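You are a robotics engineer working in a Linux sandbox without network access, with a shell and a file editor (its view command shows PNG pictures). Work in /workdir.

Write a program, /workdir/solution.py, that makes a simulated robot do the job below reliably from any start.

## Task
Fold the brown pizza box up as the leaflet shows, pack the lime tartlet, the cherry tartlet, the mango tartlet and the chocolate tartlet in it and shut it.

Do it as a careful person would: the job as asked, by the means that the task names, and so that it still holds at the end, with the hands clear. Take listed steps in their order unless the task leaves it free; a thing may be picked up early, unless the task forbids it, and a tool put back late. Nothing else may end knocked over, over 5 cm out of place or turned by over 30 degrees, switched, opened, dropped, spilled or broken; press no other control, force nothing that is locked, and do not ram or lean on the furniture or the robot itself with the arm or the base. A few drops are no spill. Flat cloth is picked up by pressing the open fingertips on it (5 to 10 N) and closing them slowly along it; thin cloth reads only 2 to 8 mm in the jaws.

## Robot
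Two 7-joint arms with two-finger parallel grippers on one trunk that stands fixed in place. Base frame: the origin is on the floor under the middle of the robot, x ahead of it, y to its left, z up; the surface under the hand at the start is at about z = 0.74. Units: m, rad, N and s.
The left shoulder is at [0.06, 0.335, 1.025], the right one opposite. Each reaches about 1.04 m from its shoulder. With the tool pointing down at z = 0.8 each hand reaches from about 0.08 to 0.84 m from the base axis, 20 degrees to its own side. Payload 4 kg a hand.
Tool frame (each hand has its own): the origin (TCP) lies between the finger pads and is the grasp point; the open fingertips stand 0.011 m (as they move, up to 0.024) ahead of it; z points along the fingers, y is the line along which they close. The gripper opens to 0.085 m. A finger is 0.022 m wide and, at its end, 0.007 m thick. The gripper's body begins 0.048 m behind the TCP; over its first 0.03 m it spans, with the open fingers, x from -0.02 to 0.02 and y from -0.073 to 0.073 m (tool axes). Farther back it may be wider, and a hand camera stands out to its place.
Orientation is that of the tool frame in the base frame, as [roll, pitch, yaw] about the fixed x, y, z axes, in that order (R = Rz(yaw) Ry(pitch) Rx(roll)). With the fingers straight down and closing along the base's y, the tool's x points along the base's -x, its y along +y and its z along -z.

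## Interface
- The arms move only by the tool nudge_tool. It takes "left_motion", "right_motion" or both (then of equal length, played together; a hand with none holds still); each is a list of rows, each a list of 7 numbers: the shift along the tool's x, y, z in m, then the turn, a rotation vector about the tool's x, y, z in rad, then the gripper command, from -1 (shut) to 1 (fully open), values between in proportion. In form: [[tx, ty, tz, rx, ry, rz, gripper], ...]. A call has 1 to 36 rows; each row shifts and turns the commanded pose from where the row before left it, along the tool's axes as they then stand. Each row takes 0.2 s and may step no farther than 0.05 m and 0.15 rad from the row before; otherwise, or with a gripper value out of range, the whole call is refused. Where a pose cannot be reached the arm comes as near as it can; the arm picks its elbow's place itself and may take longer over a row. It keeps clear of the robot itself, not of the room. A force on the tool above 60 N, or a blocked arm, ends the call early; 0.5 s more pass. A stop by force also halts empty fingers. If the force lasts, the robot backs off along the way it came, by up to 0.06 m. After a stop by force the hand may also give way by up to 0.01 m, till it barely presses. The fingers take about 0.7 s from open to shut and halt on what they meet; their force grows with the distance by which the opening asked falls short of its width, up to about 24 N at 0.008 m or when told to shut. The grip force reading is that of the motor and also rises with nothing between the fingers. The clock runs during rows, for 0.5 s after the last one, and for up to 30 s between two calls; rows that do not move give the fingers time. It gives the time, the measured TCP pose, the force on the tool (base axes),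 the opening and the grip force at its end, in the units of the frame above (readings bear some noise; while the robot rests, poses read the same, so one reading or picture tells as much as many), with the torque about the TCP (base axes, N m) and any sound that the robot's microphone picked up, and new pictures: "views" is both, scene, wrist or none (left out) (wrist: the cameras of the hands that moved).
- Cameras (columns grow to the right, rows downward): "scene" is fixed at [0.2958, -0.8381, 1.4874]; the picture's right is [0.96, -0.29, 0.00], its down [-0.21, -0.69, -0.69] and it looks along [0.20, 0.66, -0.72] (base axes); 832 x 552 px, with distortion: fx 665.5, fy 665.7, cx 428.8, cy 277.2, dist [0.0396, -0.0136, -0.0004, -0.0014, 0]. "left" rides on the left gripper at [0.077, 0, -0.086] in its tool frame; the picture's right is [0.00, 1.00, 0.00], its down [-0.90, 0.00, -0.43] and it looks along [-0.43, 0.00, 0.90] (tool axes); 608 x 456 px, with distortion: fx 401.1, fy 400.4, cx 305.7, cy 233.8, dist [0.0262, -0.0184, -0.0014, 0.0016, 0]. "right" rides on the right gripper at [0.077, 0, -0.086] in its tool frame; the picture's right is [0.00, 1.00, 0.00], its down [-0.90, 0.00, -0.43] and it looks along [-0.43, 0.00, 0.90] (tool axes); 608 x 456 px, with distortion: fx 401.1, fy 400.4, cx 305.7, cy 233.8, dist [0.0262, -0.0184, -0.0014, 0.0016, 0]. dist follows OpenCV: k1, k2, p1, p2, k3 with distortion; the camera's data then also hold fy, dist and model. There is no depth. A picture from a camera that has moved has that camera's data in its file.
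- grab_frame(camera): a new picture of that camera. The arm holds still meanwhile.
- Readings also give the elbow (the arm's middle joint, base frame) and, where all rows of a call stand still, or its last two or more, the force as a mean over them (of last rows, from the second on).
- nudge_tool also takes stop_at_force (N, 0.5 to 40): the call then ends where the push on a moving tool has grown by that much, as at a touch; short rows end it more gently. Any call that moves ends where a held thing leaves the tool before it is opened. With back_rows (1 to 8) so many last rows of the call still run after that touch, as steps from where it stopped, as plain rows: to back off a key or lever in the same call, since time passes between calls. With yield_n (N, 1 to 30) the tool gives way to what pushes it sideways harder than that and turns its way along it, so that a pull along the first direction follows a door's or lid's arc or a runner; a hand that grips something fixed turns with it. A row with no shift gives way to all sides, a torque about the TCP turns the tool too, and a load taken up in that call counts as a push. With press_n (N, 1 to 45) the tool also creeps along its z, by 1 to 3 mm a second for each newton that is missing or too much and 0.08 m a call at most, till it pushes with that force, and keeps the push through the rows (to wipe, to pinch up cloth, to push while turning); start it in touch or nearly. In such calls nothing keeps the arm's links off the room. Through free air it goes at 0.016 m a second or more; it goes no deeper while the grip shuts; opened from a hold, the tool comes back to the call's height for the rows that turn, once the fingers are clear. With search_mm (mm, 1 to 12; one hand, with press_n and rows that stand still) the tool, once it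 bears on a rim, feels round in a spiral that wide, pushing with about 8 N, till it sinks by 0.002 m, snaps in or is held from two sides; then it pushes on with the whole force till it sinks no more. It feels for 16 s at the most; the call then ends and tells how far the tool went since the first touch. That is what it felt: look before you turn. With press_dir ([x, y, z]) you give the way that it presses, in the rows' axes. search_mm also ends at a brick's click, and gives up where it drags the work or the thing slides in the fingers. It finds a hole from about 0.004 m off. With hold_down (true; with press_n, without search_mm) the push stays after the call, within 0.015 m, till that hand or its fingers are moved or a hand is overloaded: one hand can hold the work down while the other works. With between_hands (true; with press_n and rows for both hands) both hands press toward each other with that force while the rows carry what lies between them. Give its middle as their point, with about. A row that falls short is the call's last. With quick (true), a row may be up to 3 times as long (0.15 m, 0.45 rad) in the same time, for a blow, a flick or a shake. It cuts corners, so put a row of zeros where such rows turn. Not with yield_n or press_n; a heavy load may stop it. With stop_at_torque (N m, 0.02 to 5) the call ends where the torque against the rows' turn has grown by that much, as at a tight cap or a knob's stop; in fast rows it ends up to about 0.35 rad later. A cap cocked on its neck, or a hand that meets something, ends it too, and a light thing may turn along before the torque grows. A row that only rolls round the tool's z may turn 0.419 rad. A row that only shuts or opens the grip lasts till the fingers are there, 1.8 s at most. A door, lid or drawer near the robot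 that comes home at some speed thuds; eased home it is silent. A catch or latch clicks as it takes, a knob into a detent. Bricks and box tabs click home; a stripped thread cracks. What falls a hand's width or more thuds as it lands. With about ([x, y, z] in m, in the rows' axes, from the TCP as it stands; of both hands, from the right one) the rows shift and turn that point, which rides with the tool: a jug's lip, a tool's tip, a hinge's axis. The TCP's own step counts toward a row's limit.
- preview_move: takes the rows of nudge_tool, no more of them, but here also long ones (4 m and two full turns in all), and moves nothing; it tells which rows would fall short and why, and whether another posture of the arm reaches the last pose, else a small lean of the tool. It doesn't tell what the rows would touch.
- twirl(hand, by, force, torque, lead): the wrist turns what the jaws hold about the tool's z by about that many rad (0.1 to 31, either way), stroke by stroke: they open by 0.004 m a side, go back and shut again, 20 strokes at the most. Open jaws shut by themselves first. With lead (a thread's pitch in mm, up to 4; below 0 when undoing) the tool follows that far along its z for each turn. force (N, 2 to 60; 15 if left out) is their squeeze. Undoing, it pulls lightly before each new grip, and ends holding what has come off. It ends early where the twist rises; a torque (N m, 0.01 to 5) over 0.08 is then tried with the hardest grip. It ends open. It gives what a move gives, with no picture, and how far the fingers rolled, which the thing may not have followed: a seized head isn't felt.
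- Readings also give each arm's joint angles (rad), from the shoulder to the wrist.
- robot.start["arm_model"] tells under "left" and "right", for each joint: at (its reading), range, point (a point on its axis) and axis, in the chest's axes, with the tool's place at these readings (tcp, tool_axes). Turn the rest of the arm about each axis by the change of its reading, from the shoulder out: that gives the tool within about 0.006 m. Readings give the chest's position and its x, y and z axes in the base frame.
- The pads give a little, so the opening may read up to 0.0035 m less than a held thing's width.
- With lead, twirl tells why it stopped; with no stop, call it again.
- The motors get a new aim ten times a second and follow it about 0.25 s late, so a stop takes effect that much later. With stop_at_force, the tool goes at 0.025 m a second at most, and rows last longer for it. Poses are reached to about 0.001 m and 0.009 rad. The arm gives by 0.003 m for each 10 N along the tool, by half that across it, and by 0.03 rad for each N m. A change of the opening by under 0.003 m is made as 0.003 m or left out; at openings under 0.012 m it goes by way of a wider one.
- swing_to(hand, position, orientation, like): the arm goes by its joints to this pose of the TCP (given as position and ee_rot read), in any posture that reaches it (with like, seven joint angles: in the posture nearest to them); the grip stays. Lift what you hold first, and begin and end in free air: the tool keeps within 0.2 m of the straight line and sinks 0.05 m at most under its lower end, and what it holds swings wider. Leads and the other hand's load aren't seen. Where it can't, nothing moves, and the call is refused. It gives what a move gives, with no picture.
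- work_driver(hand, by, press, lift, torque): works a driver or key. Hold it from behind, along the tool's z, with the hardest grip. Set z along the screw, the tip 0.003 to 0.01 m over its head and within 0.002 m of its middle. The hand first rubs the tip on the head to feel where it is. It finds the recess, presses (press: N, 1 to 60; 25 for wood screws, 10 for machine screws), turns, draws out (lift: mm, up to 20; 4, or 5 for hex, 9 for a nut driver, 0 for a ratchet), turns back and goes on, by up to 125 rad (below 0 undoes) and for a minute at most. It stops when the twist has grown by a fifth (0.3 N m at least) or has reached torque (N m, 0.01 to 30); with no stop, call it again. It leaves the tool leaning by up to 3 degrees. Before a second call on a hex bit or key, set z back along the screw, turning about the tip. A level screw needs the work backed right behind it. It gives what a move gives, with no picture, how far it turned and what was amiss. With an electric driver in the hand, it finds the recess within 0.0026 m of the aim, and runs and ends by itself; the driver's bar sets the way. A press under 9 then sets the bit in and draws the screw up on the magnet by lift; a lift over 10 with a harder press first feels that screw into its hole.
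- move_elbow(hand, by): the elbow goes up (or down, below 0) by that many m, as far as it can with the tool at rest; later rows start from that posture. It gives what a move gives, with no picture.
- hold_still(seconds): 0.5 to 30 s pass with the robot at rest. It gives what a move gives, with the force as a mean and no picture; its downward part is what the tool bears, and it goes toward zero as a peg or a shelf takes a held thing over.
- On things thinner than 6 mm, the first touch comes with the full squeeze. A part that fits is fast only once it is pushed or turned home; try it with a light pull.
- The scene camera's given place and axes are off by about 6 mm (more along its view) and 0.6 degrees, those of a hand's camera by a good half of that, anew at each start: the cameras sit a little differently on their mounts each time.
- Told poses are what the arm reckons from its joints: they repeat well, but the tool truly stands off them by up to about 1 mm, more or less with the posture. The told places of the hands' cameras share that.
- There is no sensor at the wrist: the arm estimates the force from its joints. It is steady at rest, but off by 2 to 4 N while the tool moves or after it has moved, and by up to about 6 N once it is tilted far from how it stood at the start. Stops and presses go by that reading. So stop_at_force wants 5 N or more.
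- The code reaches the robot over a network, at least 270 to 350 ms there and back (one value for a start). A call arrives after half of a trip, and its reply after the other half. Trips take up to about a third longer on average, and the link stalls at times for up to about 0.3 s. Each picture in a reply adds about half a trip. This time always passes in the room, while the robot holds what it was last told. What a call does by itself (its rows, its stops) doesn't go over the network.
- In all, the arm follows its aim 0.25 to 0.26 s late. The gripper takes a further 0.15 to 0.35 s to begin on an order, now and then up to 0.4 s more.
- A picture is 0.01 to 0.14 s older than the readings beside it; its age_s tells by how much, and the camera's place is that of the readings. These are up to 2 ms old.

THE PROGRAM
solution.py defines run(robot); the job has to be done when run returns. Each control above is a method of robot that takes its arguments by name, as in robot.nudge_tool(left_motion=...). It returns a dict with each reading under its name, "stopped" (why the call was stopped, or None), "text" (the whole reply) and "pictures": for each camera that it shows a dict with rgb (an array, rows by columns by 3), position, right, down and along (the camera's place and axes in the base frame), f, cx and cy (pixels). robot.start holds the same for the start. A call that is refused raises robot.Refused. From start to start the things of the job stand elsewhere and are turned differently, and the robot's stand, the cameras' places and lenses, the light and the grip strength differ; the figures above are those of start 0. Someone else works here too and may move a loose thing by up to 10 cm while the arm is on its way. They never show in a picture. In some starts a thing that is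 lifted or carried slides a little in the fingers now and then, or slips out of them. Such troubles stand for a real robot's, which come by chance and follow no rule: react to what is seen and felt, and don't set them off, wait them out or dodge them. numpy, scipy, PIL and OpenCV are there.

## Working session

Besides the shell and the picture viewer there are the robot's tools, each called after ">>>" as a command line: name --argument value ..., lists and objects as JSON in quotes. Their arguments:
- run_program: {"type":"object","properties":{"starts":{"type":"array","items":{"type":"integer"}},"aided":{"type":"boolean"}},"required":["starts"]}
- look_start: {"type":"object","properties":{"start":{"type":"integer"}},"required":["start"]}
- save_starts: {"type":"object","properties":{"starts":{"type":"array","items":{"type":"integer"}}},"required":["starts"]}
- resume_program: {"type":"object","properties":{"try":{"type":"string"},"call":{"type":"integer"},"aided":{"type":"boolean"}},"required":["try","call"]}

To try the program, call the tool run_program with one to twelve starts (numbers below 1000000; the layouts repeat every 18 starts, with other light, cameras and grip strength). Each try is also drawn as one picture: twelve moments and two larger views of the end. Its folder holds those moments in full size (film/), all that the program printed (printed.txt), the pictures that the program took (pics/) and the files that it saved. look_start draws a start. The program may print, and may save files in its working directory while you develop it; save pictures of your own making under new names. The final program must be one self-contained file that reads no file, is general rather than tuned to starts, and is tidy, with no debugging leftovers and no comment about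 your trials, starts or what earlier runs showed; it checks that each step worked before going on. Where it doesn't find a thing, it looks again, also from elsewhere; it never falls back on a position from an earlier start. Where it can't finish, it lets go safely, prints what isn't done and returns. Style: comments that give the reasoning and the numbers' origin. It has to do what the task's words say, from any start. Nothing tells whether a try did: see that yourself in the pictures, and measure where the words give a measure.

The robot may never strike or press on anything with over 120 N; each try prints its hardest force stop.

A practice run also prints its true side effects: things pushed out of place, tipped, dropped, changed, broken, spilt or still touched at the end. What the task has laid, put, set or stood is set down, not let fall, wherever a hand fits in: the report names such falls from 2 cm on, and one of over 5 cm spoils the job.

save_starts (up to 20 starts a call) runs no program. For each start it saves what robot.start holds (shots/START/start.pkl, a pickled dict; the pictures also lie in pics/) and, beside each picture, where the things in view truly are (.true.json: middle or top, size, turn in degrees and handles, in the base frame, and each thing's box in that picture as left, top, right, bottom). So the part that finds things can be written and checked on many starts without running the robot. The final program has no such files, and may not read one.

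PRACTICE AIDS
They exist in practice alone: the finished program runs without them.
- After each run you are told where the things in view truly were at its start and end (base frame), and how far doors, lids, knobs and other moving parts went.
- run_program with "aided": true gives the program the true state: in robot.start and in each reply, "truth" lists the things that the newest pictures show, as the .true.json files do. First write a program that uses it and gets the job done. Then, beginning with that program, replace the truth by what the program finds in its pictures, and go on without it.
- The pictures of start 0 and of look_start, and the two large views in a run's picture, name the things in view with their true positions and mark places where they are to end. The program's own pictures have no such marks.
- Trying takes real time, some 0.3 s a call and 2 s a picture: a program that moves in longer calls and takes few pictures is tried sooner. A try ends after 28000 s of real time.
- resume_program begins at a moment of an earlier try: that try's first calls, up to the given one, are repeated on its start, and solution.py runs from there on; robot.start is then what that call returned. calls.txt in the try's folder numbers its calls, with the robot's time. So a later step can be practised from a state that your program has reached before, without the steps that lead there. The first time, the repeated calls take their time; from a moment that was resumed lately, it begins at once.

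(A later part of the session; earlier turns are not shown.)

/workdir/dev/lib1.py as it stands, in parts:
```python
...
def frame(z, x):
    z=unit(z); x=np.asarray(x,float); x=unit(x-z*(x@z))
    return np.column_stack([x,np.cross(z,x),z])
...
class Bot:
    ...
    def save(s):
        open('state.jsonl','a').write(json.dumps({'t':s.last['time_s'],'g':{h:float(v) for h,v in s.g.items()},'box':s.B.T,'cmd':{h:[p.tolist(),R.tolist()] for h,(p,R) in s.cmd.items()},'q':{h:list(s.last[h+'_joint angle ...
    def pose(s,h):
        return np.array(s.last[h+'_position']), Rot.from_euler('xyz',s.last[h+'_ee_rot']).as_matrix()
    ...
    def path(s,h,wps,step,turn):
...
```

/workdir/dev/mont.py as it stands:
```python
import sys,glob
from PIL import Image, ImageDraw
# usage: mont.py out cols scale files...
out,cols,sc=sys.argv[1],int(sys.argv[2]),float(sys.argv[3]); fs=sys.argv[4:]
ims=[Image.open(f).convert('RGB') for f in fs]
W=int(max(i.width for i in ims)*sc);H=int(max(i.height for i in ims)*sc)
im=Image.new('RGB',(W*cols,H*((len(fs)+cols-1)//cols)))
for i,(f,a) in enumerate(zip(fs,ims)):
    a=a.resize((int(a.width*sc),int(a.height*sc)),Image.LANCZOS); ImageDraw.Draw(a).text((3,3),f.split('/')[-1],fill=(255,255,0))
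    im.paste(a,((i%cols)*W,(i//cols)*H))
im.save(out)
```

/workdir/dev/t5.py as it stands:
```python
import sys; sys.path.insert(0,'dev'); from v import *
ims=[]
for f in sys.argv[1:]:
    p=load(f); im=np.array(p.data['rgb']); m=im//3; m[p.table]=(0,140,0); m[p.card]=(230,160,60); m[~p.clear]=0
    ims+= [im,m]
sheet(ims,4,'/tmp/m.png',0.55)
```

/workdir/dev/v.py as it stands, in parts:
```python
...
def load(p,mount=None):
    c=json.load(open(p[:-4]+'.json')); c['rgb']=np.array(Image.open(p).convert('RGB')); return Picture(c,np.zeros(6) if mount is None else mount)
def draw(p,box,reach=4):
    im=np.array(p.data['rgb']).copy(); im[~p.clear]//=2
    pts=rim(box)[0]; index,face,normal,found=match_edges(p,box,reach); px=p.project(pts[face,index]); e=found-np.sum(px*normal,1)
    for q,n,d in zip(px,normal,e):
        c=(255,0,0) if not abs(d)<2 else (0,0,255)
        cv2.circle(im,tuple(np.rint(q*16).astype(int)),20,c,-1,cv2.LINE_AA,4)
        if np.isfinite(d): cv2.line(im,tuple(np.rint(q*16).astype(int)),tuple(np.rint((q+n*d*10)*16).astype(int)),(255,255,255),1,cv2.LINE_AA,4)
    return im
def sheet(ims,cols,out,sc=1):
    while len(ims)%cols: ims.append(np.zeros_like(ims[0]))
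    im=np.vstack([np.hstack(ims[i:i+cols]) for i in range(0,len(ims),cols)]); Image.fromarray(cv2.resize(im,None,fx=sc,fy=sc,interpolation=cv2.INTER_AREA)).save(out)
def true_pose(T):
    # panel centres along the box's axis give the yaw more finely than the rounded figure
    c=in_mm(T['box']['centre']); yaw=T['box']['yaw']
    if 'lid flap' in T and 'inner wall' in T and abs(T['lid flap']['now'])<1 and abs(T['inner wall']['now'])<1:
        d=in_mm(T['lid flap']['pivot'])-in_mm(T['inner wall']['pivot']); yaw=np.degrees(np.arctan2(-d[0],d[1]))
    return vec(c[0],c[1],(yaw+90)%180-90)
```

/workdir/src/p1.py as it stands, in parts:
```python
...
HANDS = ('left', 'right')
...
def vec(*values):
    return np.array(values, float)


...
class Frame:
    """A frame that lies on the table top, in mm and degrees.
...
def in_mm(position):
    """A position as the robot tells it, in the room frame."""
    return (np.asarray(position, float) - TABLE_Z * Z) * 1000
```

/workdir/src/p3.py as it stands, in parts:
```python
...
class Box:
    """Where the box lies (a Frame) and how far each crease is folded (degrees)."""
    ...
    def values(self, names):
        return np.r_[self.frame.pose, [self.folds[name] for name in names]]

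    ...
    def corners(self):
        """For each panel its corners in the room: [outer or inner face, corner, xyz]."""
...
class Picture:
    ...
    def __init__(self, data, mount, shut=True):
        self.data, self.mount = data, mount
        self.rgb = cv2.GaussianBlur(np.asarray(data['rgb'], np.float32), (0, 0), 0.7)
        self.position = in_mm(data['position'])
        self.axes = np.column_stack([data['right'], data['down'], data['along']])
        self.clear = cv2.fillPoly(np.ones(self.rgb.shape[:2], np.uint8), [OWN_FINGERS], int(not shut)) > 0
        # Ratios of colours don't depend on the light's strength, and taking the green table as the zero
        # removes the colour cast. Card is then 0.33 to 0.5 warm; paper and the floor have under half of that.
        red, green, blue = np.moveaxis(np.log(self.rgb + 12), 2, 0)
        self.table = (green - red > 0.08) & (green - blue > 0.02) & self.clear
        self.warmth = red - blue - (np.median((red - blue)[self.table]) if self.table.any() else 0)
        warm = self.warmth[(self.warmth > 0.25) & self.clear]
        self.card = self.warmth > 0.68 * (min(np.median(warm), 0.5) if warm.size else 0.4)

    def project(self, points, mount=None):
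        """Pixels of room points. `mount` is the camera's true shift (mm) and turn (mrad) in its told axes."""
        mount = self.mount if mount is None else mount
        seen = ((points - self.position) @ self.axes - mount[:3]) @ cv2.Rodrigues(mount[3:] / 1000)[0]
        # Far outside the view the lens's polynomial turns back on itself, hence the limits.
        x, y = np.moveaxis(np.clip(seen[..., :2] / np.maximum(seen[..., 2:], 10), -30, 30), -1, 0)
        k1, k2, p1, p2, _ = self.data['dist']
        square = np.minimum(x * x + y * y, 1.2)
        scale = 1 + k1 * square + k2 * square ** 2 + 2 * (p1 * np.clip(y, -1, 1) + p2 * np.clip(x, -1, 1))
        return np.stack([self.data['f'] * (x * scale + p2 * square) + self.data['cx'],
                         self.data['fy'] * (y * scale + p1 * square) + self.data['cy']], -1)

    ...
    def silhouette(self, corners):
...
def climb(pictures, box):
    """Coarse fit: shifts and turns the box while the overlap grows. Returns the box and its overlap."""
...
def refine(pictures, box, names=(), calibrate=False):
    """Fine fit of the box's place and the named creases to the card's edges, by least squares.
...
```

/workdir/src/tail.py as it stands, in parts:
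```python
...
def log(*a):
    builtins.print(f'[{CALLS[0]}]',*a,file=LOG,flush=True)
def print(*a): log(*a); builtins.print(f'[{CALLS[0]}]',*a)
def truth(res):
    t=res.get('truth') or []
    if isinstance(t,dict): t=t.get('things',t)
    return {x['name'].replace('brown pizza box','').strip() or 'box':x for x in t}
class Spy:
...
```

```bash
cd /workdir
ls shots | tr '\n' ' '; cat dev/t4.py
```

```text
0 1 10 100 101 102 103 104 105 106 107 108 109 11 110 111 112 113 114 115 116 117 118 119 12 120 121 122 123 124 125 126 127 128 129 13 130 131 132 133 134 135 136 137 138 139 14 15 16 17 2 3 4 5 6 7 8 9 exec(open('/workdir/dev/v.py').read()); exec(open('/workdir/src_bak6/p4.py').read()); old=find_tartlets
exec(open('/workdir/src/p4.py').read().replace("found.setdefault(name, GRID[(distance < 7) & (score > 0.85 * score.max())].mean(0))","found.setdefault(name+'*'*(name in found), np.r_[GRID[(distance < 7) & (score > 0.85 * score.max())].mean(0)[:2],star[distance<5].max()*100,disc.ravel()[score.argmax()]*100])"))
from multiprocessing import Pool
def job(f):
    p=load(f); return f,old(p),find_tartlets(p)
if __name__=='__main__':
    fs=[f for d in sys.argv[1:] for f in sorted(glob.glob(d+'/pics/*t.png'))]
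    R=Pool(2).map(job,fs); D=[]
    for f,a,b in R:
        for k in set(a)|set(b):
            if k in a and k in b and np.linalg.norm(a[k][:2]-b[k][:2])<5:
                D.append([*(b[k][:2]-a[k][:2]),b[k][2]])
                if b[k][2]<60 or b[k][3]<50: print('weak',f[5:],k,b[k])
            elif k in a or b[k][2]<80 or b[k][0]>680: print(f[5:].replace('/pics',''),k,a.get(k),b.get(k))
    D=np.array(D); print(len(fs),len(D),np.abs(D[:,:2]).mean(0),np.abs(D[:,:2]).max(0),np.percentile(D[:,2],[0,5,50]))
```

```bash
cd /workdir; python3 dev/mont.py /tmp/m.png 10 0.24 $(for i in $(seq 100 139); do echo shots/$i/pics/000_left.png shots/$i/pics/000_right.png; done)
```

```text
(no output)
```

View /tmp/m.png

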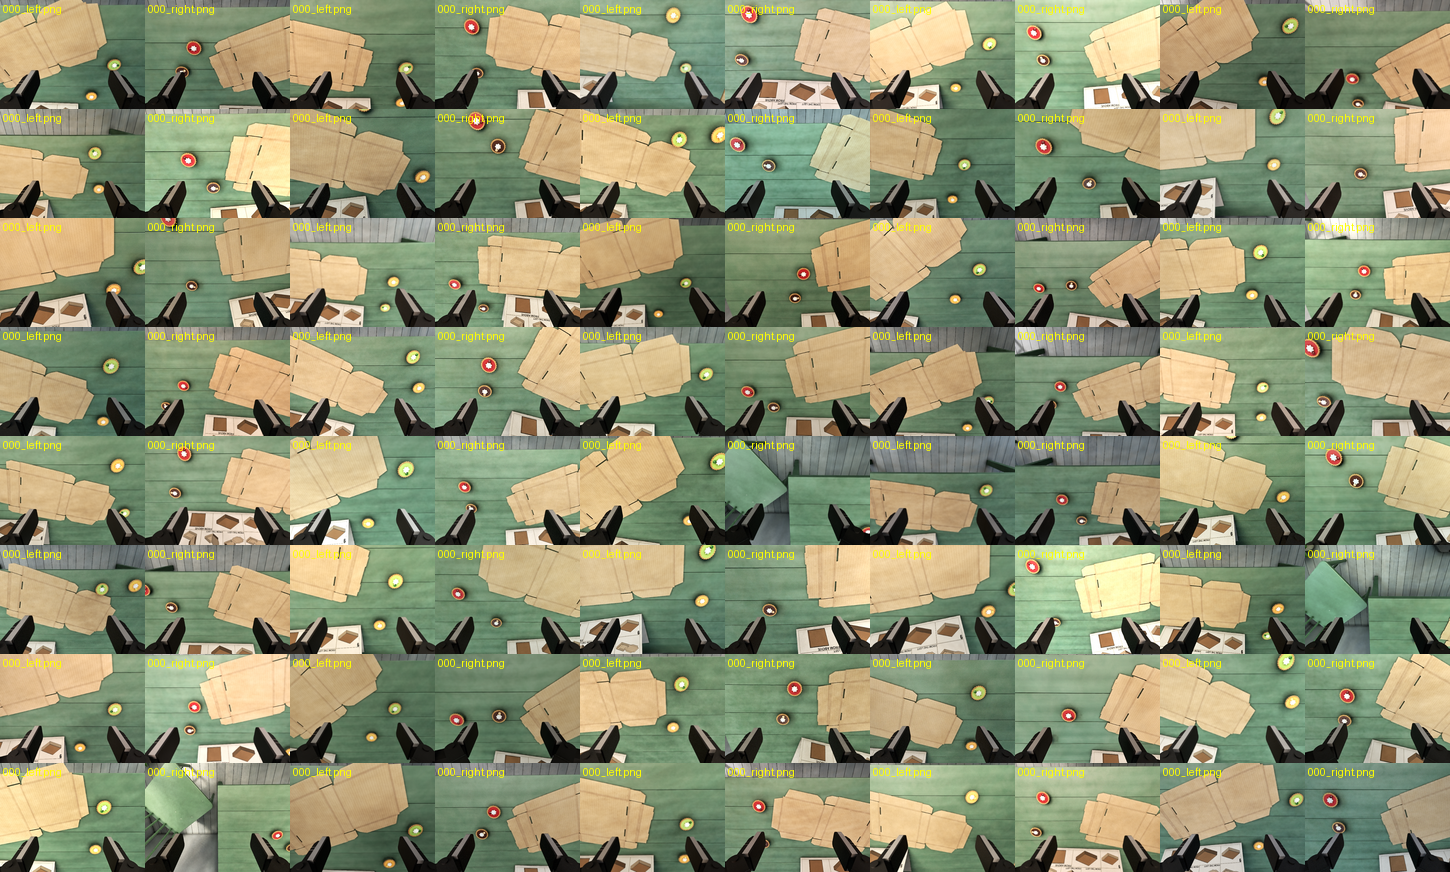

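```bash
cd /workdir; cat > dev/lab.py <<'E'
# labelled pixels of start pictures: card, table, floor, paper
import sys; sys.path.insert(0,'/workdir/dev'); from v import *
exec(open('/workdir/src/p4.py').read())
def things(s):
    T={}
    for c in('scene','left','right'):
        for x in json.load(open(f'/workdir/shots/{s}/pics/000_{c}.true.json'))['things']: T.setdefault(x['name'].replace('brown pizza box','').strip() or 'box',x)
    return T
def true_box(T):
    p=true_pose(T); return Box(Frame(*p,-1 if abs(T['box']['yaw'])>90 else 1))
if __name__=='__main__':
    print(things(100).keys())
    for s in (105,107,139,103,128,100): 
        p=load(f'shots/{s}/pics/000_right.png'); Image.fromarray(p.data['rgb']).save(f'/tmp/a{s}.png')
E
python3 dev/lab.py; python3 dev/mont.py /tmp/m.png 3 0.75 /tmp/a105.png /tmp/a107.png /tmp/a139.png /tmp/a103.png /tmp/a128.png /tmp/a100.png; grep -h "TABLE" runs/*/log.txt -H | sed -e 's/.*start\([0-9]*\).*TABLE \([0-9.]*\).*/\1 \2/' | awk '{print $1%18, $2}' | sort -n | uniq | tr '\n' ';'
```

```text
dict_keys(['box', 'lime tartlet', 'inside', 'cherry tartlet', 'mango tartlet', 'chocolate tartlet', 'left front ear', 'lid', 'left side', 'lid flap', 'left lid wing', 'right lid wing', 'front wall', 'wall top', 'inner wall', 'back wall'])
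0 321.0;1 271.0;2 321.0;3 417.0;4 371.0;5 417.0;5 425.0;6 427.0;7 419.0;8 365.0;9 419.0;10 521.0;11 369.0;11 371.0;12 419.0;13 369.0;15 469.0;
```

View /tmp/m.png

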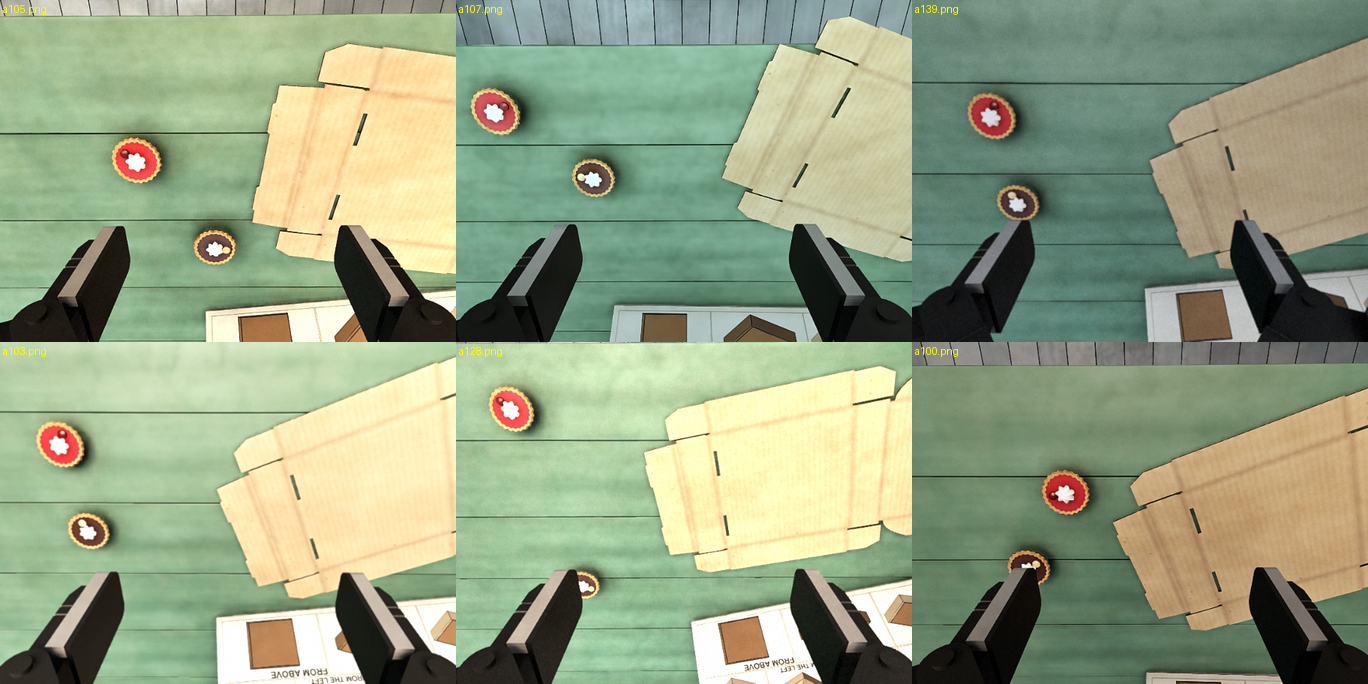

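```bash
cd /workdir; cat > dev/t6.py <<'E'
import sys; sys.path.insert(0,'/workdir/dev'); from lab import *
EDGE={0:320,1:270,2:320,3:420,4:370,5:420,6:420,7:420,8:370,9:420,10:470,11:370,12:420,13:370,15:470}
import pickle
def rays(p):
    v,u=np.mgrid[:456,:608]; d=np.stack([(u-p.data['cx'])/p.data['f'],(v-p.data['cy'])/p.data['f'],np.ones(u.shape)],-1)@p.axes.T
    return p.position-d*(p.position[2]/d[...,2])[...,None]
R=[]
for s in [*range(18),*range(100,140)]:
    T=things(s); box=true_box(T)
    for c in('left','right'):
        p=load(f'shots/{s}/pics/000_{c}.png'); g=rays(p); v,u=np.mgrid[:456,:608]
        fing=(v>285)&((u<190)|(u>425))
        sil=p.silhouette(box.corners()); card=(cv2.erode(sil,np.ones((25,25)))>0)&~fing; out=(cv2.dilate(sil,np.ones((31,31)))==0)&~fing
        e=EDGE.get(s%18); tab=out&(g[...,0]>(e or 470)+15)&(g[...,0]<box.frame.pose[0]+150)&(np.abs(g[...,1])<520)
        for k,x in T.items():
            if 'tartlet' in k: tab&=np.linalg.norm(g[...,:2]-in_mm(x['centre'])[:2],axis=2)>60
        floor=out&(g[...,0]<(e or 0)-20)
        pad=np.zeros(sil.shape,np.uint8); cv2.fillPoly(pad,[np.array([(135,295),(175,295),(110,410),(70,410)]),np.array([(440,295),(480,295),(545,410),(505,410)])],1)
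        R.append((s,c,p.rgb[card][::20],p.rgb[tab][::20],p.rgb[floor][::5],p.rgb))
pickle.dump(R,open('/tmp/R.pkl','wb'))
a=np.array([r[5] for r in R]); Image.fromarray(np.median(a,0).astype(np.uint8)).save('/tmp/med.png')
fs=sorted(glob.glob('runs/*/pics/002_*t.png'))[-60:]; Image.fromarray(np.median([np.array(Image.open(f).convert('RGB')) for f in fs],0).astype(np.uint8)).save('/tmp/med2.png')
E
python3 dev/t6.py; python3 dev/mont.py /tmp/m.png 2 1 /tmp/med.png /tmp/med2.png
```

```text
(no output)
```

View /tmp/m.png

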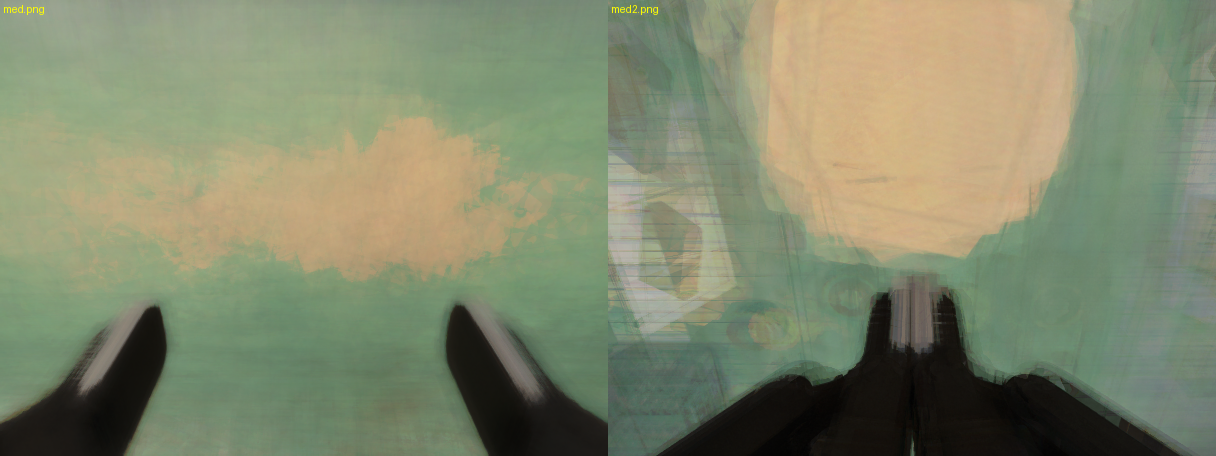

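```bash
cd /workdir; cat > dev/t7.py <<'E'
import pickle,numpy as np,cv2
np.set_printoptions(precision=2,suppress=True,linewidth=200)
R=pickle.load(open('/tmp/R.pkl','rb'))
m=np.zeros((456,608),np.uint8); cv2.line(m,(128,335),(100,372),1,7); cv2.line(m,(490,335),(520,375),1,7); m=m>0
def ch(a,k=12):
    l=np.log(a+k); return np.stack([l[...,0]-l[...,2], l[...,1]-(l[...,0]+l[...,2])/2],-1)
rows=[]
for s,c,card,tab,floor,rgb in R:
    px=rgb[m]; b=px.sum(1); px=px[b>0.7*np.percentile(b,75)]; pad=np.median(px,0); z=ch(pad)
    f=lambda a:(np.percentile(ch(a)-z,[2,50,98],axis=0).T.ravel() if len(a)>50 else np.full(6,np.nan))
    rows.append(np.r_[s,pad.mean(),z,np.median(card[:,0]) if len(card) else 0,f(card),f(tab),f(floor)])
A=np.array(rows)
print('cols: pad, padwarm,padgreen, cardR | card warm(2,50,98) green(2,50,98) | table | floor')
for q in(0,3,25,50,75,97,100): print(q,np.nanpercentile(A[:,1:],q,axis=0))
print(A[np.argsort(-A[:,4])[:12]])
print(A[np.argsort(A[:,6])[:6]])
E
python3 dev/t7.py
```

```text
cols: pad, padwarm,padgreen, cardR | card warm(2,50,98) green(2,50,98) | table | floor
0 [14.73 -0.06 -0.03  0.    0.05  0.12  0.22  0.    0.02  0.03 -0.31 -0.28 -0.25  0.11  0.15  0.19 -0.27 -0.21 -0.17 -0.01  0.01  0.03]
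3 [ 21.04  -0.01  -0.02 145.37   0.12   0.18   0.25   0.02   0.04   0.05  -0.26  -0.18  -0.12   0.12   0.16   0.21  -0.27  -0.18  -0.1   -0.     0.01   0.03]
25 [118.53   0.08  -0.   203.16   0.21   0.26   0.32   0.04   0.05   0.06  -0.18  -0.12  -0.08   0.15   0.19   0.23  -0.18  -0.13  -0.08   0.     0.02   0.04]
50 [132.81   0.13   0.01 218.49   0.24   0.29   0.35   0.05   0.06   0.07  -0.16  -0.11  -0.06   0.17   0.21   0.24  -0.17  -0.1   -0.06   0.01   0.03   0.04]
75 [152.8    0.17   0.01 228.47   0.27   0.33   0.39   0.05   0.06   0.07  -0.13  -0.09  -0.04   0.19   0.22   0.25  -0.16  -0.08  -0.04   0.02   0.13   0.21]
97 [175.53   0.24   0.03 254.38   0.32   0.37   0.43   0.06   0.07   0.08  -0.11  -0.05   0.     0.21   0.23   0.26  -0.09  -0.06  -0.     0.15   0.18   0.25]
100 [204.15   0.35   0.06 254.67   0.39   0.44   0.49   0.08   0.13   0.14  -0.1   -0.02   0.09   0.21   0.23   0.26  -0.08  -0.01   0.02   0.16   0.19   0.28]
[[103.   189.35   0.15   0.01 254.67   0.07   0.17   0.27   0.05   0.08   0.09  -0.12  -0.07  -0.04   0.11   0.15   0.22    nan    nan    nan    nan    nan    nan]
 [103.   159.51   0.17  -0.01 254.66   0.12   0.21   0.28   0.06   0.07   0.08  -0.14  -0.08  -0.04   0.11   0.2    0.24    nan    nan    nan    nan    nan    nan]
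 [130.    42.15   0.17  -0.02 254.65   0.12   0.2    0.27   0.05   0.06   0.08  -0.18  -0.12  -0.09   0.13   0.17   0.22    nan    nan    nan    nan    nan    nan]
 [  4.   168.49   0.09   0.01 254.39   0.16   0.24   0.3    0.04   0.06   0.07  -0.1   -0.05  -0.02   0.13   0.16   0.19    nan    nan    nan    nan    nan    nan]
 [105.   151.42   0.26   0.02 254.37   0.05   0.14   0.24   0.04   0.07   0.1   -0.25  -0.16  -0.11   0.15   0.18   0.22    nan    nan    nan    nan    nan    nan]
 [  2.   154.63   0.23   0.02 254.26   0.14   0.21   0.28   0.04   0.05   0.07  -0.19  -0.12  -0.07   0.13   0.18   0.22    nan    nan    nan    nan    nan    nan]
 [128.   177.32   0.18   0.   254.22   0.05   0.12   0.25   0.08   0.13   0.14  -0.18  -0.11  -0.06   0.15   0.19   0.23    nan    nan    nan    nan    nan    nan]
 [119.   161.7    0.21  -0.01 252.29   0.13   0.19   0.25   0.05   0.06   0.07  -0.15  -0.11  -0.08   0.15   0.19   0.23    nan    nan    nan    nan    nan    nan]
 [  4.   168.82   0.08   0.01 250.87   0.21   0.29   0.35   0.05   0.06   0.08  -0.14  -0.11  -0.05   0.19   0.22   0.24    nan    nan    nan    nan    nan    nan]
 [126.   170.66   0.15   0.01 250.41   0.23   0.28   0.34   0.05   0.06   0.07  -0.13  -0.08  -0.04   0.19   0.22   0.24    nan    nan    nan    nan    nan    nan]
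 [135.   169.51   0.16   0.02 247.93   0.21   0.28   0.35   0.06   0.07   0.08  -0.15  -0.11  -0.08   0.21   0.23   0.25  -0.17  -0.13  -0.08   0.01   0.03   0.05]
 [109.   167.71   0.18  -0.01 243.65   0.16   0.2    0.25   0.03   0.04   0.05  -0.12  -0.09  -0.07   0.12   0.16   0.2     nan    nan    nan    nan    nan    nan]]
[[128.   177.32   0.18   0.   254.22   0.05   0.12   0.25   0.08   0.13   0.14  -0.18  -0.11  -0.06   0.15   0.19   0.23    nan    nan    nan    nan    nan    nan]
 [105.   151.42   0.26   0.02 254.37   0.05   0.14   0.24   0.04   0.07   0.1   -0.25  -0.16  -0.11   0.15   0.18   0.22    nan    nan    nan    nan    nan    nan]
 [103.   189.35   0.15   0.01 254.67   0.07   0.17   0.27   0.05   0.08   0.09  -0.12  -0.07  -0.04   0.11   0.15   0.22    nan    nan    nan    nan    nan    nan]
 [104.    14.73   0.35   0.01 209.97   0.12   0.17   0.22   0.02   0.04   0.05  -0.31  -0.28  -0.25   0.16   0.19   0.21    nan    nan    nan    nan    nan    nan]
 [105.   135.78   0.27   0.02 223.35   0.14   0.19   0.25   0.04   0.05   0.06  -0.3   -0.2   -0.1    0.16   0.21   0.23  -0.27  -0.18  -0.11  -0.     0.02   0.04]
 [119.   161.7    0.21  -0.01 252.29   0.13   0.19   0.25   0.05   0.06   0.07  -0.15  -0.11  -0.08   0.15   0.19   0.23    nan    nan    nan    nan    nan    nan]]
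```

```bash
cd /workdir; cat runs/072_start30/pics/236_right.json; cat > dev/t8.py <<'E'
import sys; sys.path.insert(0,'dev'); from v import *
# chroma scatter plots, coloured by the pixels' own colour
ims=[]
for f in sys.argv[1:]:
    p=load(f); l=np.log(p.rgb+12); G=l[...,1]-(l[...,0]+l[...,2])/2; w=l[...,0]-l[...,2]; w0=np.median(w[(G>0.11)&p.clear&(l[...,1]>l[...,0])]); w=w-w0
    im=np.full((456,608,3),40,np.uint8)
    X_=lambda w:(w*600+150); Y_=lambda G:(370-G*1000)
    for t in np.arange(-.2,.8,.1): cv2.line(im,(int(X_(t)),0),(int(X_(t)),456),(90,90,90) if abs(t)>.01 else (160,160,160))
    for t in np.arange(0,.4,.1): cv2.line(im,(0,int(Y_(t))),(608,int(Y_(t))),(90,90,90) if abs(t)>.01 else (160,160,160))
    g=cv2.morphologyEx(p.rgb.sum(2),cv2.MORPH_GRADIENT,np.ones((3,3))); k=p.clear&(g<40)
    x=np.clip(X_(w[k]).astype(int),0,607); y=np.clip(Y_(G[k]).astype(int),0,455); im[y,x]=p.rgb[k]
    cv2.putText(im,f'w0={w0:.2f}',(400,30),0,.9,(255,255,0),2)
    ims+=[np.array(p.data['rgb']),im]
sheet(ims,4,'/tmp/m.png',0.6)
E
A=runs/072_start30/pics; B=runs/072_start28/pics; python3 dev/t8.py $A/002_right.png $A/236_right.png $B/004_right.png $B/002_right.png shots/128/pics/000_right.png shots/107/pics/000_right.png runs/072_start27/pics/223_right.png runs/072_start20/pics/002_right.png
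```

```text
{"position": [0.5798, -0.194, 1.1129], "right": [1.0, -0.0035, 0.0012], "down": [-0.0035, -0.9982, -0.0596], "along": [0.0014, 0.0596, -0.9982], "f": 401.1, "cx": 305.7, "cy": 233.8, "fy": 400.4, "dist": [0.0262, -0.0184, -0.0014, 0.0016, 0], "model": "radial", "age_s": 0.027}
```

View /tmp/m.png

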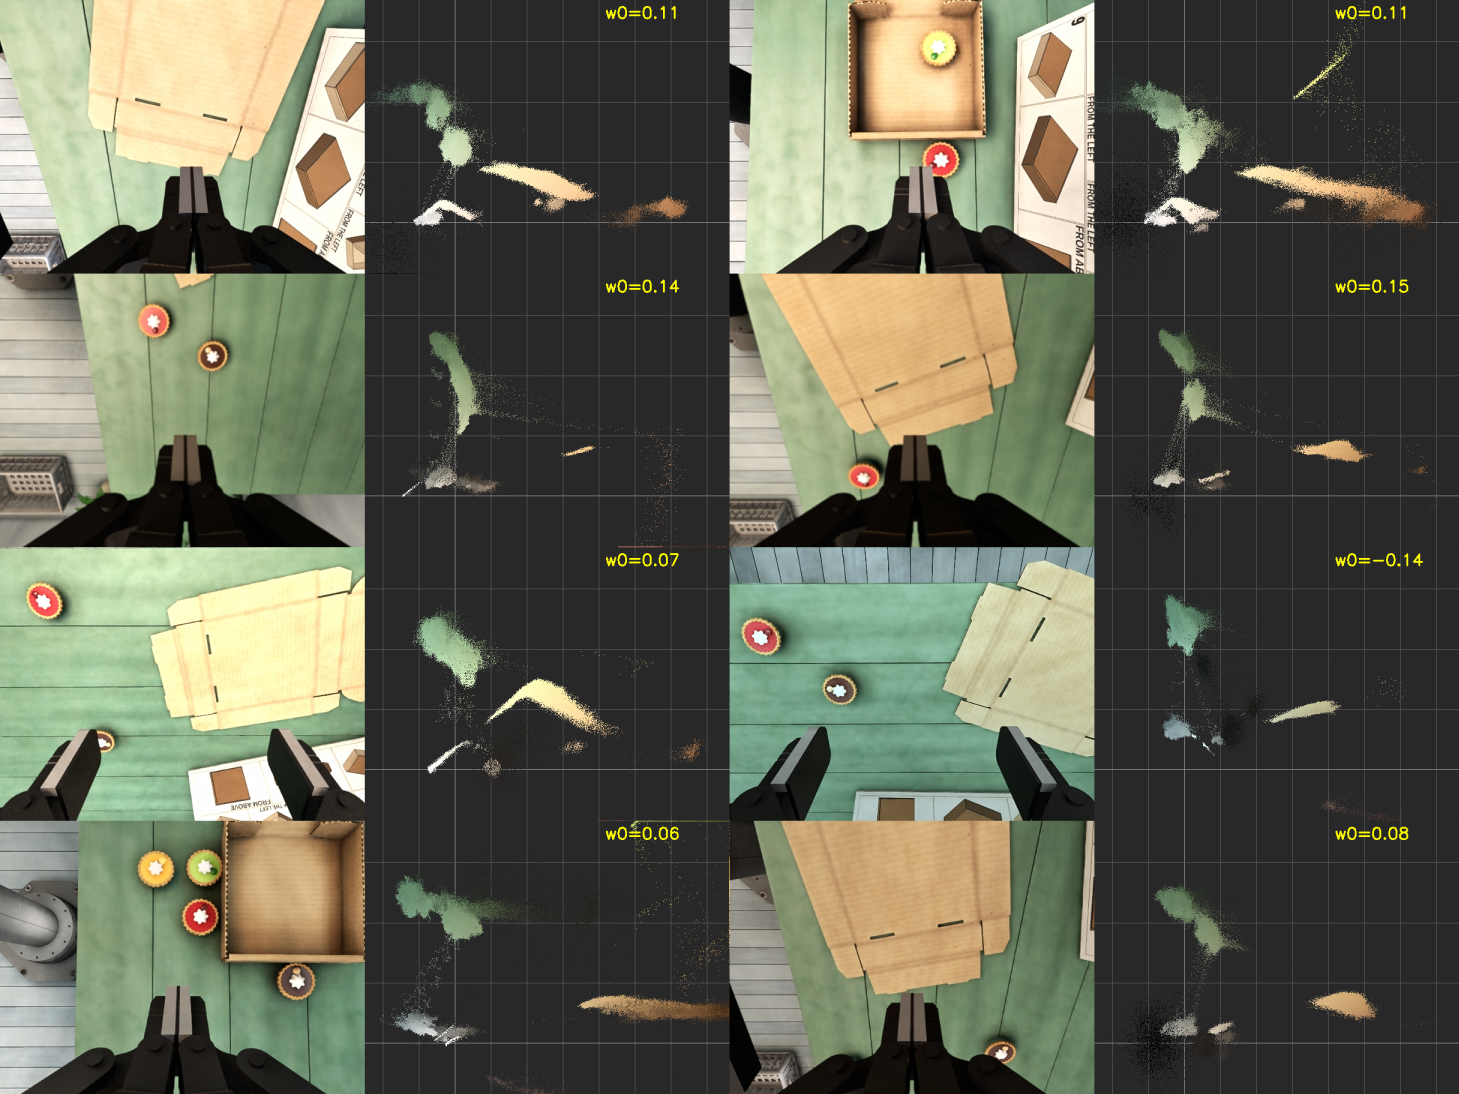

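```bash
cd /workdir; cp -r src src_bak8; grep -h "END 9\|END 8\|END 7\|END 6" runs/07[12]*/log.txt | cut -c1-120 | sed 's/.*box/box/' | paste - - - - | sed -e 's/\/None//g' | cut -c1-250; python3 - <<'E'
import re
s=open('src/p3.py').read()
a=s.index("        # Ratios of colours don't depend"); b=s.index("    def project(")
s=s[:a]+'''        # Logs of colours' ratios don't depend on the light's strength. The table has as much red as blue, so
        # balancing those on it removes the colour cast. Card is then 0.3 to 0.6 warm and paper up to 0.15.
        warmth, green = self.tints(1)
        table = (green > 0.1) & (green - warmth / 2 > 0.05) & self.clear
        cast, level = (np.median(warmth[table]), np.median(green[table])) if table.any() else (0, 0.2)
        self.warmth, green = self.tints(np.exp(cast * vec(-0.5, 0, 0.5)))
        self.card = (self.warmth > 0.21) & (green < 0.16)
        self.table = (green > 0.45 * level) & ~self.card & self.clear      # glare halves its green at worst

    def tints(self, gains):
        """How warm (red against blue) and how green each pixel is; the offset calms the noise in the dark."""
        red, green, blue = np.moveaxis(np.log(self.rgb * gains + 12), 2, 0)
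        # Where a bright picture clips the red, it is put as far above green as green is above blue, as in card.
        red = np.where(self.rgb[..., 0] > 247, np.maximum(red, 2 * green - blue), red)
        return red - blue, green - (red + blue) / 2

'''+s[b:]
open('src/p3.py','w').write(s)
E
A=runs/072_start30/pics; B=runs/072_start28/pics; python3 dev/t5.py $A/002_right.png $A/236_right.png $B/004_right.png $B/002_right.png shots/128/pics/000_right.png shots/107/pics/000_right.png runs/072_start27/pics/223_right.png shots/103/pics/000_right.png
```

```text
box[504.9  71.6  -0.9] err[ 0.9 -1.4] yaw-1.0 front=87.9/89.3	box[504.7  72.   -1. ] err[ 0.7 -1. ] yaw-1.0 near wing=93.1/94.0	box[503.7  72.   -1.2] err[ 0.7 -1. ] yaw-1.0 far wing=92.0/93.2	box[503.5  72.4  -1.1] err[ 0.5 -1.6] yaw-1.0 flap=68.9/6
box[500.  -95.6   0.8] err[-1.   1.4] yaw1.0 front=88.7/89.4	box[500.2 -95.6   0.8] err[-0.8  1.4] yaw1.0 near wing=93.1/94.5	box[498.2 -95.6   1. ] err[-0.8  1.4] yaw1.0 far wing=92.5/93.9	box[497.7 -95.9   1. ] err[-0.3  1.1] yaw1.0 flap=67.6/65.9
box[551.7  72.2  -0.5] err[ 1.7 -1.8] yaw-1.0 front=87.0/89.4	box[551.6  72.4  -0.7] err[ 0.6 -1.6] yaw-1.0 near wing=92.8/93.9	box[550.   72.3  -0.7] err[ 1.  -1.7] yaw-1.0 far wing=92.7/93.9	box[549.7  72.8  -0.7] err[ 0.7 -2.2] yaw-1.0 flap=70.3/6
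box[ 522.3 -105.2    0.6] err[-1.7  0.8] yaw1.0 front=88.2/89.4	box[ 521.1 -105.2    0.6] err[-1.9  0.8] yaw1.0 near wing=93.1/94.2	box[ 520.  -105.1    0.7] err[-2.   0.9] yaw1.0 far wing=93.7/94.9	box[ 519.4 -106.     0.6] err[-1.6  1. ] yaw1.0 fla
box[481.2 -73.9   0.3] front=88.6	box[481.7 -74.1   0.5] near wing=93.5	box[480.7 -74.2   0.6] far wing=92.8	box[480.3 -74.6   0.5] flap=67.7
box[ 533.8 -104.9    0.9] front=88.6	box[ 533.7 -104.8    0.8] near wing=92.1	box[ 532.3 -105.     1. ] far wing=93.6	box[ 532.4 -106.4    1. ] flap=68.2
box[531.2 -74.5   0.1] front=87.5	box[530.4 -73.9  -0.2] near wing=93.6	box[529.5 -73.7   0.1] far wing=91.7	box[528.8 -74.2  -0. ] flap=69.6
box[ 536.  -106.4    0.7] front=88.5	box[ 535.2 -106.     0.5] near wing=92.7	box[ 534.  -106.5    0.7] far wing=93.8	box[ 533.7 -107.1    0.8] flap=68.9
box[ 538.9 -104.8   -0.8] front=88.6	box[ 539.  -105.2   -0.6] near wing=94.1	box[ 538.8 -104.8   -0.6] far wing=94.2	box[ 538.4 -105.3   -0.6] flap=68.3
box[528.7 -72.5   0.1] front=87.7	box[528.1 -72.2  -0. ] near wing=92.4	box[527.4 -72.7  -0. ] far wing=93.9	box[527.3 -73.2   0.1] flap=68.8
box[525.6 -72.8  -0.7] front=95.2	box[525.5 -78.2  -0.5] near wing=93.6	box[524.3 -78.7  -0.4] far wing=93.2	box[523.4 -74.2  -0.4] flap=80.7
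```

View /tmp/m.png

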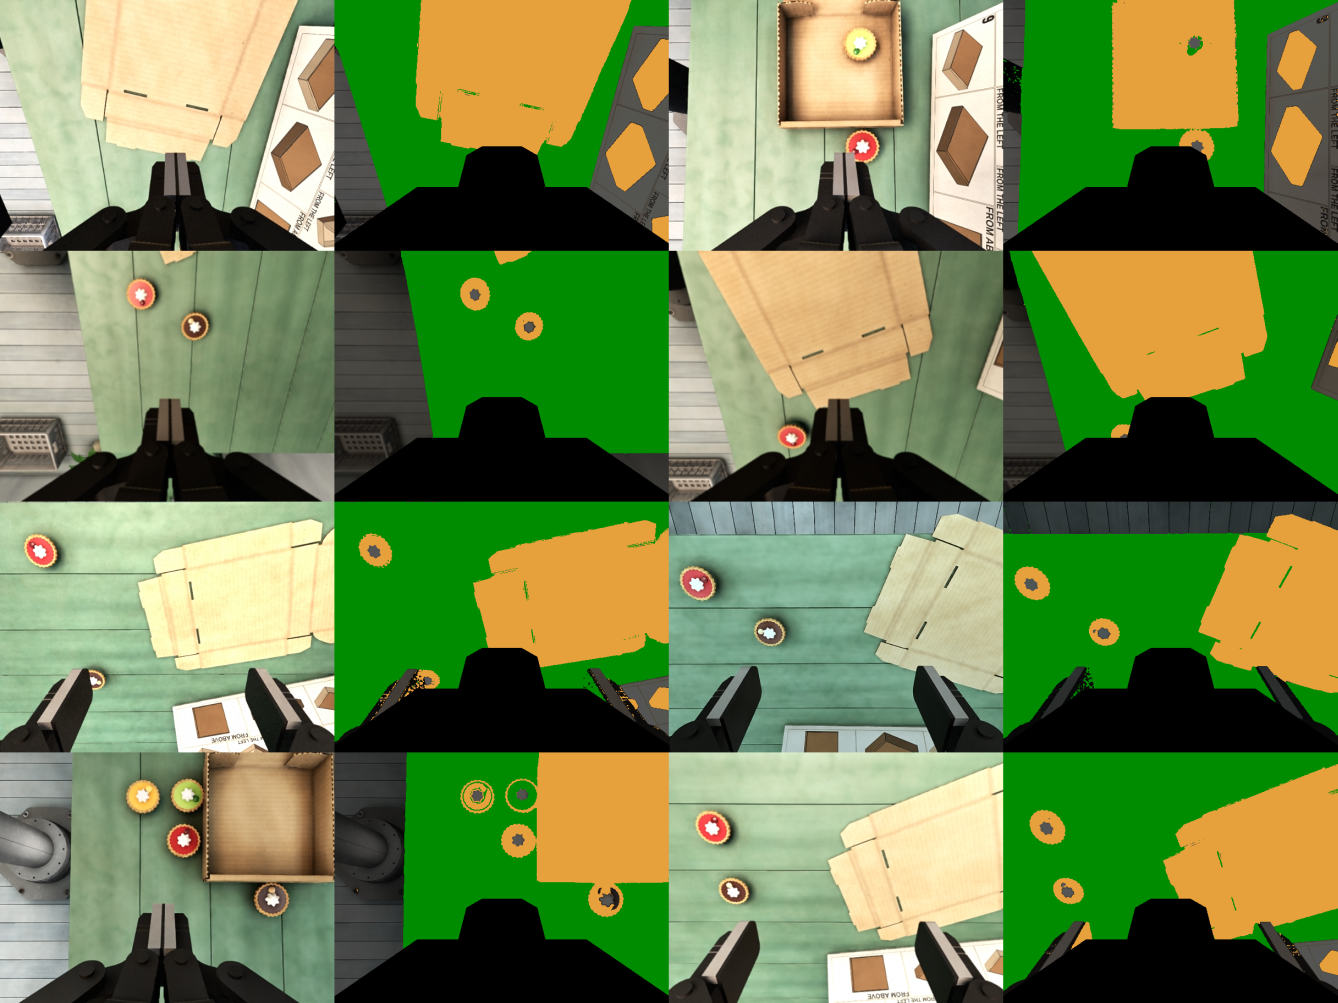

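```bash
cd /workdir; cat > dev/t9.py <<'E'
# refit the last look of each step; old vs new classifier; with extra gain
import sys,pickle,re,os; sys.path.insert(0,'/workdir/dev'); import v; from v import *
from multiprocessing import Pool
OLD={}; exec(''.join(open(f'/workdir/src_bak8/p{i}.py').read() for i in (1,2,3)),OLD)
CRE={2:[],3:['near side'],4:['far side'],5:['near front ear','far front ear','near side','far side'],6:['near back ear','far back ear','near side','far side'],7:[],8:['near wing'],9:['far wing'],10:['flap'],11:[],12:['back','lid'],13:[]}
def shots(d):
    calls=[int(re.match(r'\[(\d+)',l).group(1)) for l in open(d+'/log.txt') if ' shoot<' in l]
    nums=sorted({os.path.basename(f)[:3] for f in glob.glob(d+'/pics/*t.png')})[1:]
    assert len(calls)==len(nums),(d,len(calls),len(nums)); return dict(zip(calls,nums))
def raw(f,g=1):
    c=json.load(open(f[:-4]+'.json')); c['rgb']=np.clip(np.array(Image.open(f).convert('RGB'))*g,0,255).astype(np.uint8); return c
def job(a):
    d,i=a; _,c,st,_=pickle.load(open(f'{d}/state{i}.pkl','rb')); S=shots(d); n=S[max(k for k in S if k<=c)]
    pose,hand,folds=st['box']; folds=dict(folds)
    if i>6: folds['front']=89.5
    o=f'{d[5:]:12s}{i:3d}'; res=[]
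    for NS,g in((OLD,1),(vars(v),1),(vars(v),vec(1.25,1.2,1.15)),(vars(v),vec(.62,.7,.75))):
        P=[NS['Picture'](raw(f'{d}/pics/{n}_{h}.png',g),st['mounts'][h]) for h in HANDS]
        b=NS['climb'](P,NS['Box'](NS['Frame'](*pose,hand),folds))[0]; b,sh=NS['refine'](P,b,CRE[i]); res.append(np.r_[sh*100,b.values(CRE[i][:1])])
    return o,res
if __name__=='__main__':
    A=[(d,i) for d in sys.argv[1:] for i in CRE if os.path.exists(f'{d}/state{i}.pkl')]; R=Pool(2).map(job,A)
    for o,r in R:
        if min(x[0] for x in r)<78 or max(np.abs(x[1:3]-r[1][1:3]).max() for x in r)>1.5: print(o,r[1],*[np.r_[x[0],x[1:]-r[1][1:]] for x in (r[0],r[2],r[3])])
    for k in range(4): print(k,'share',np.percentile([r[k][0] for o,r in R],[0,10,50]),'dpos',np.percentile([np.abs(r[k][1:3]-r[1][1:3]).max() for o,r in R],[50,90,100]))
E
time python3 dev/t9.py runs/072_start* runs/071_start* 2>&1 | tail -50
```

```text
072_start22   3 [  93.6  536.2 -105.4    0.7   86.5] [89.9 -0.1 -0.  -0.   0.2] [77.7  0.4  0.1  0.1 -0.9] [87.9  0.   0.1 -0.   0.6]
072_start24   3 [  92.3  537.2 -106.1    0.3   86.3] [89.1 -0.  -0.1 -0.   0.1] [74.8  0.3  0.2  0.  -0.4] [89.7 -0.   0.1 -0.   0.6]
072_start26   4 [  86.1  538.3 -104.8   -1.4   86.6] [82.4  0.3 -0.1  0.   0.6] [75.  -0.1  0.1 -0.  -0.4] [82.5  0.3  0.2  0.   0.5]
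072_start30   2 [ 99.4 528.  -73.5  -0.9] [89.2  0.2 -0.   0. ] [56.7  0.7  0.8  0.1] [83.4  0.1  0.2  0. ]
072_start30   3 [ 91.  528.  -73.3  -0.9  85.2] [87.2  0.   0.  -0.  -0.1] [57.7  0.8  0.9 -0.1 -0.8] [79.6 -0.1  0.1 -0.1  1.1]
072_start30   4 [ 84.4 526.1 -73.4  -0.9  86.6] [76.  -0.  -0.1 -0.   0.2] [51.6  0.6  0.9 -0.   1.3] [78.4  0.4  0.1  0.1  1.3]
072_start30   5 [ 98.6 525.8 -73.3  -0.9  73.1] [92.4  0.3 -0.1  0.   0.5] [69.7  0.8  0.8  0.1  1.7] [92.4  0.3  0.1  0.   3.4]
072_start30   6 [ 99.3 525.9 -73.3  -0.9  83. ] [93.8  0.1 -0.1  0.   0. ] [76.4  0.6  0.6  0.2  0. ] [94.4  0.1  0.1  0.   0. ]
072_start30   7 [ 94.7 525.6 -74.4  -0.6] [56.2 -0.   4.5 -0.1] [50.9  0.1 -0.8 -0.2] [85.7  0.   0.1 -0. ]
072_start30   9 [ 95.9 524.4 -74.6  -0.3  92.6] [95.8  0.1  0.3 -0.   0.4] [75.9  0.1 -0.6  0.1 -0.3] [95.3  0.1  0.1 -0.   0. ]
072_start30  10 [ 95.8 523.4 -76.2  -0.4  76.5] [83.2 -0.1  6.1 -0.  11.3] [77.4  0.2 -1.   0.1 -2.1] [93.9  0.2 -0.  -0.  -0.1]
072_start30  11 [ 81.4 579.5 -77.5   0.4] [59.6  0.1  1.2 -0.1] [59.3  0.1 -0.6  0.1] [78.4  0.2 -0.   0. ]
071_start1    4 [ 85.6 500.5 -94.8   0.3  86. ] [83.1  0.1 -0.1 -0.  -0.1] [73.9 -0.1 -0.  -0.  -0.2] [84.3  0.4  0.1  0.   0.3]
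0 share [56.2 86.4 97. ] dpos [0.2 0.4 6.1]
1 share [81.4 86.2 97. ] dpos [0. 0. 0.]
2 share [50.9 79.1 92.6] dpos [0.1 0.6 1. ]
3 share [78.4 85.7 97. ] dpos [0.1 0.2 0.5]
real	2m17.126s
user	4m0.611s
sys	0m8.501s
```

```bash
cd /workdir; cat > dev/t10.py <<'E'
import sys,pickle; sys.path.insert(0,'/workdir/dev'); from v import *
d='runs/072_start27'; _,c,st,_=pickle.load(open(f'{d}/state12.pkl','rb')); pose,hand,folds=st['box']; ims=[]
for n in('223','224'):
    P=[load(f'{d}/pics/{n}_{h}.png',st['mounts'][h]) for h in HANDS]
    b=climb(P,Box(Frame(*pose,hand),folds))[0]; print(b.frame.pose); b,sh=refine(P,b); print(b.frame.pose,sh); ims+=[draw(p,b) for p in P]
    b2,sh=refine(P,b,['back','lid']); print(b2.values(['back','lid']),sh)
sheet(ims,2,'/tmp/m.png',0.9)
E
python3 dev/t10.py
```

```text
[735.5 -65.9  -0.8]
[734.1 -64.2  -0.8] 0.4462809917355372
[733.7 -77.4  -1.   43.8   6.9] 0.7978723404255319
[737.5 -61.9  -0.2]
[735.1 -61.9  -0.6] 0.37969924812030076
[734.8 -78.1  -0.8  35.4  16.4] 0.7195121951219512
```

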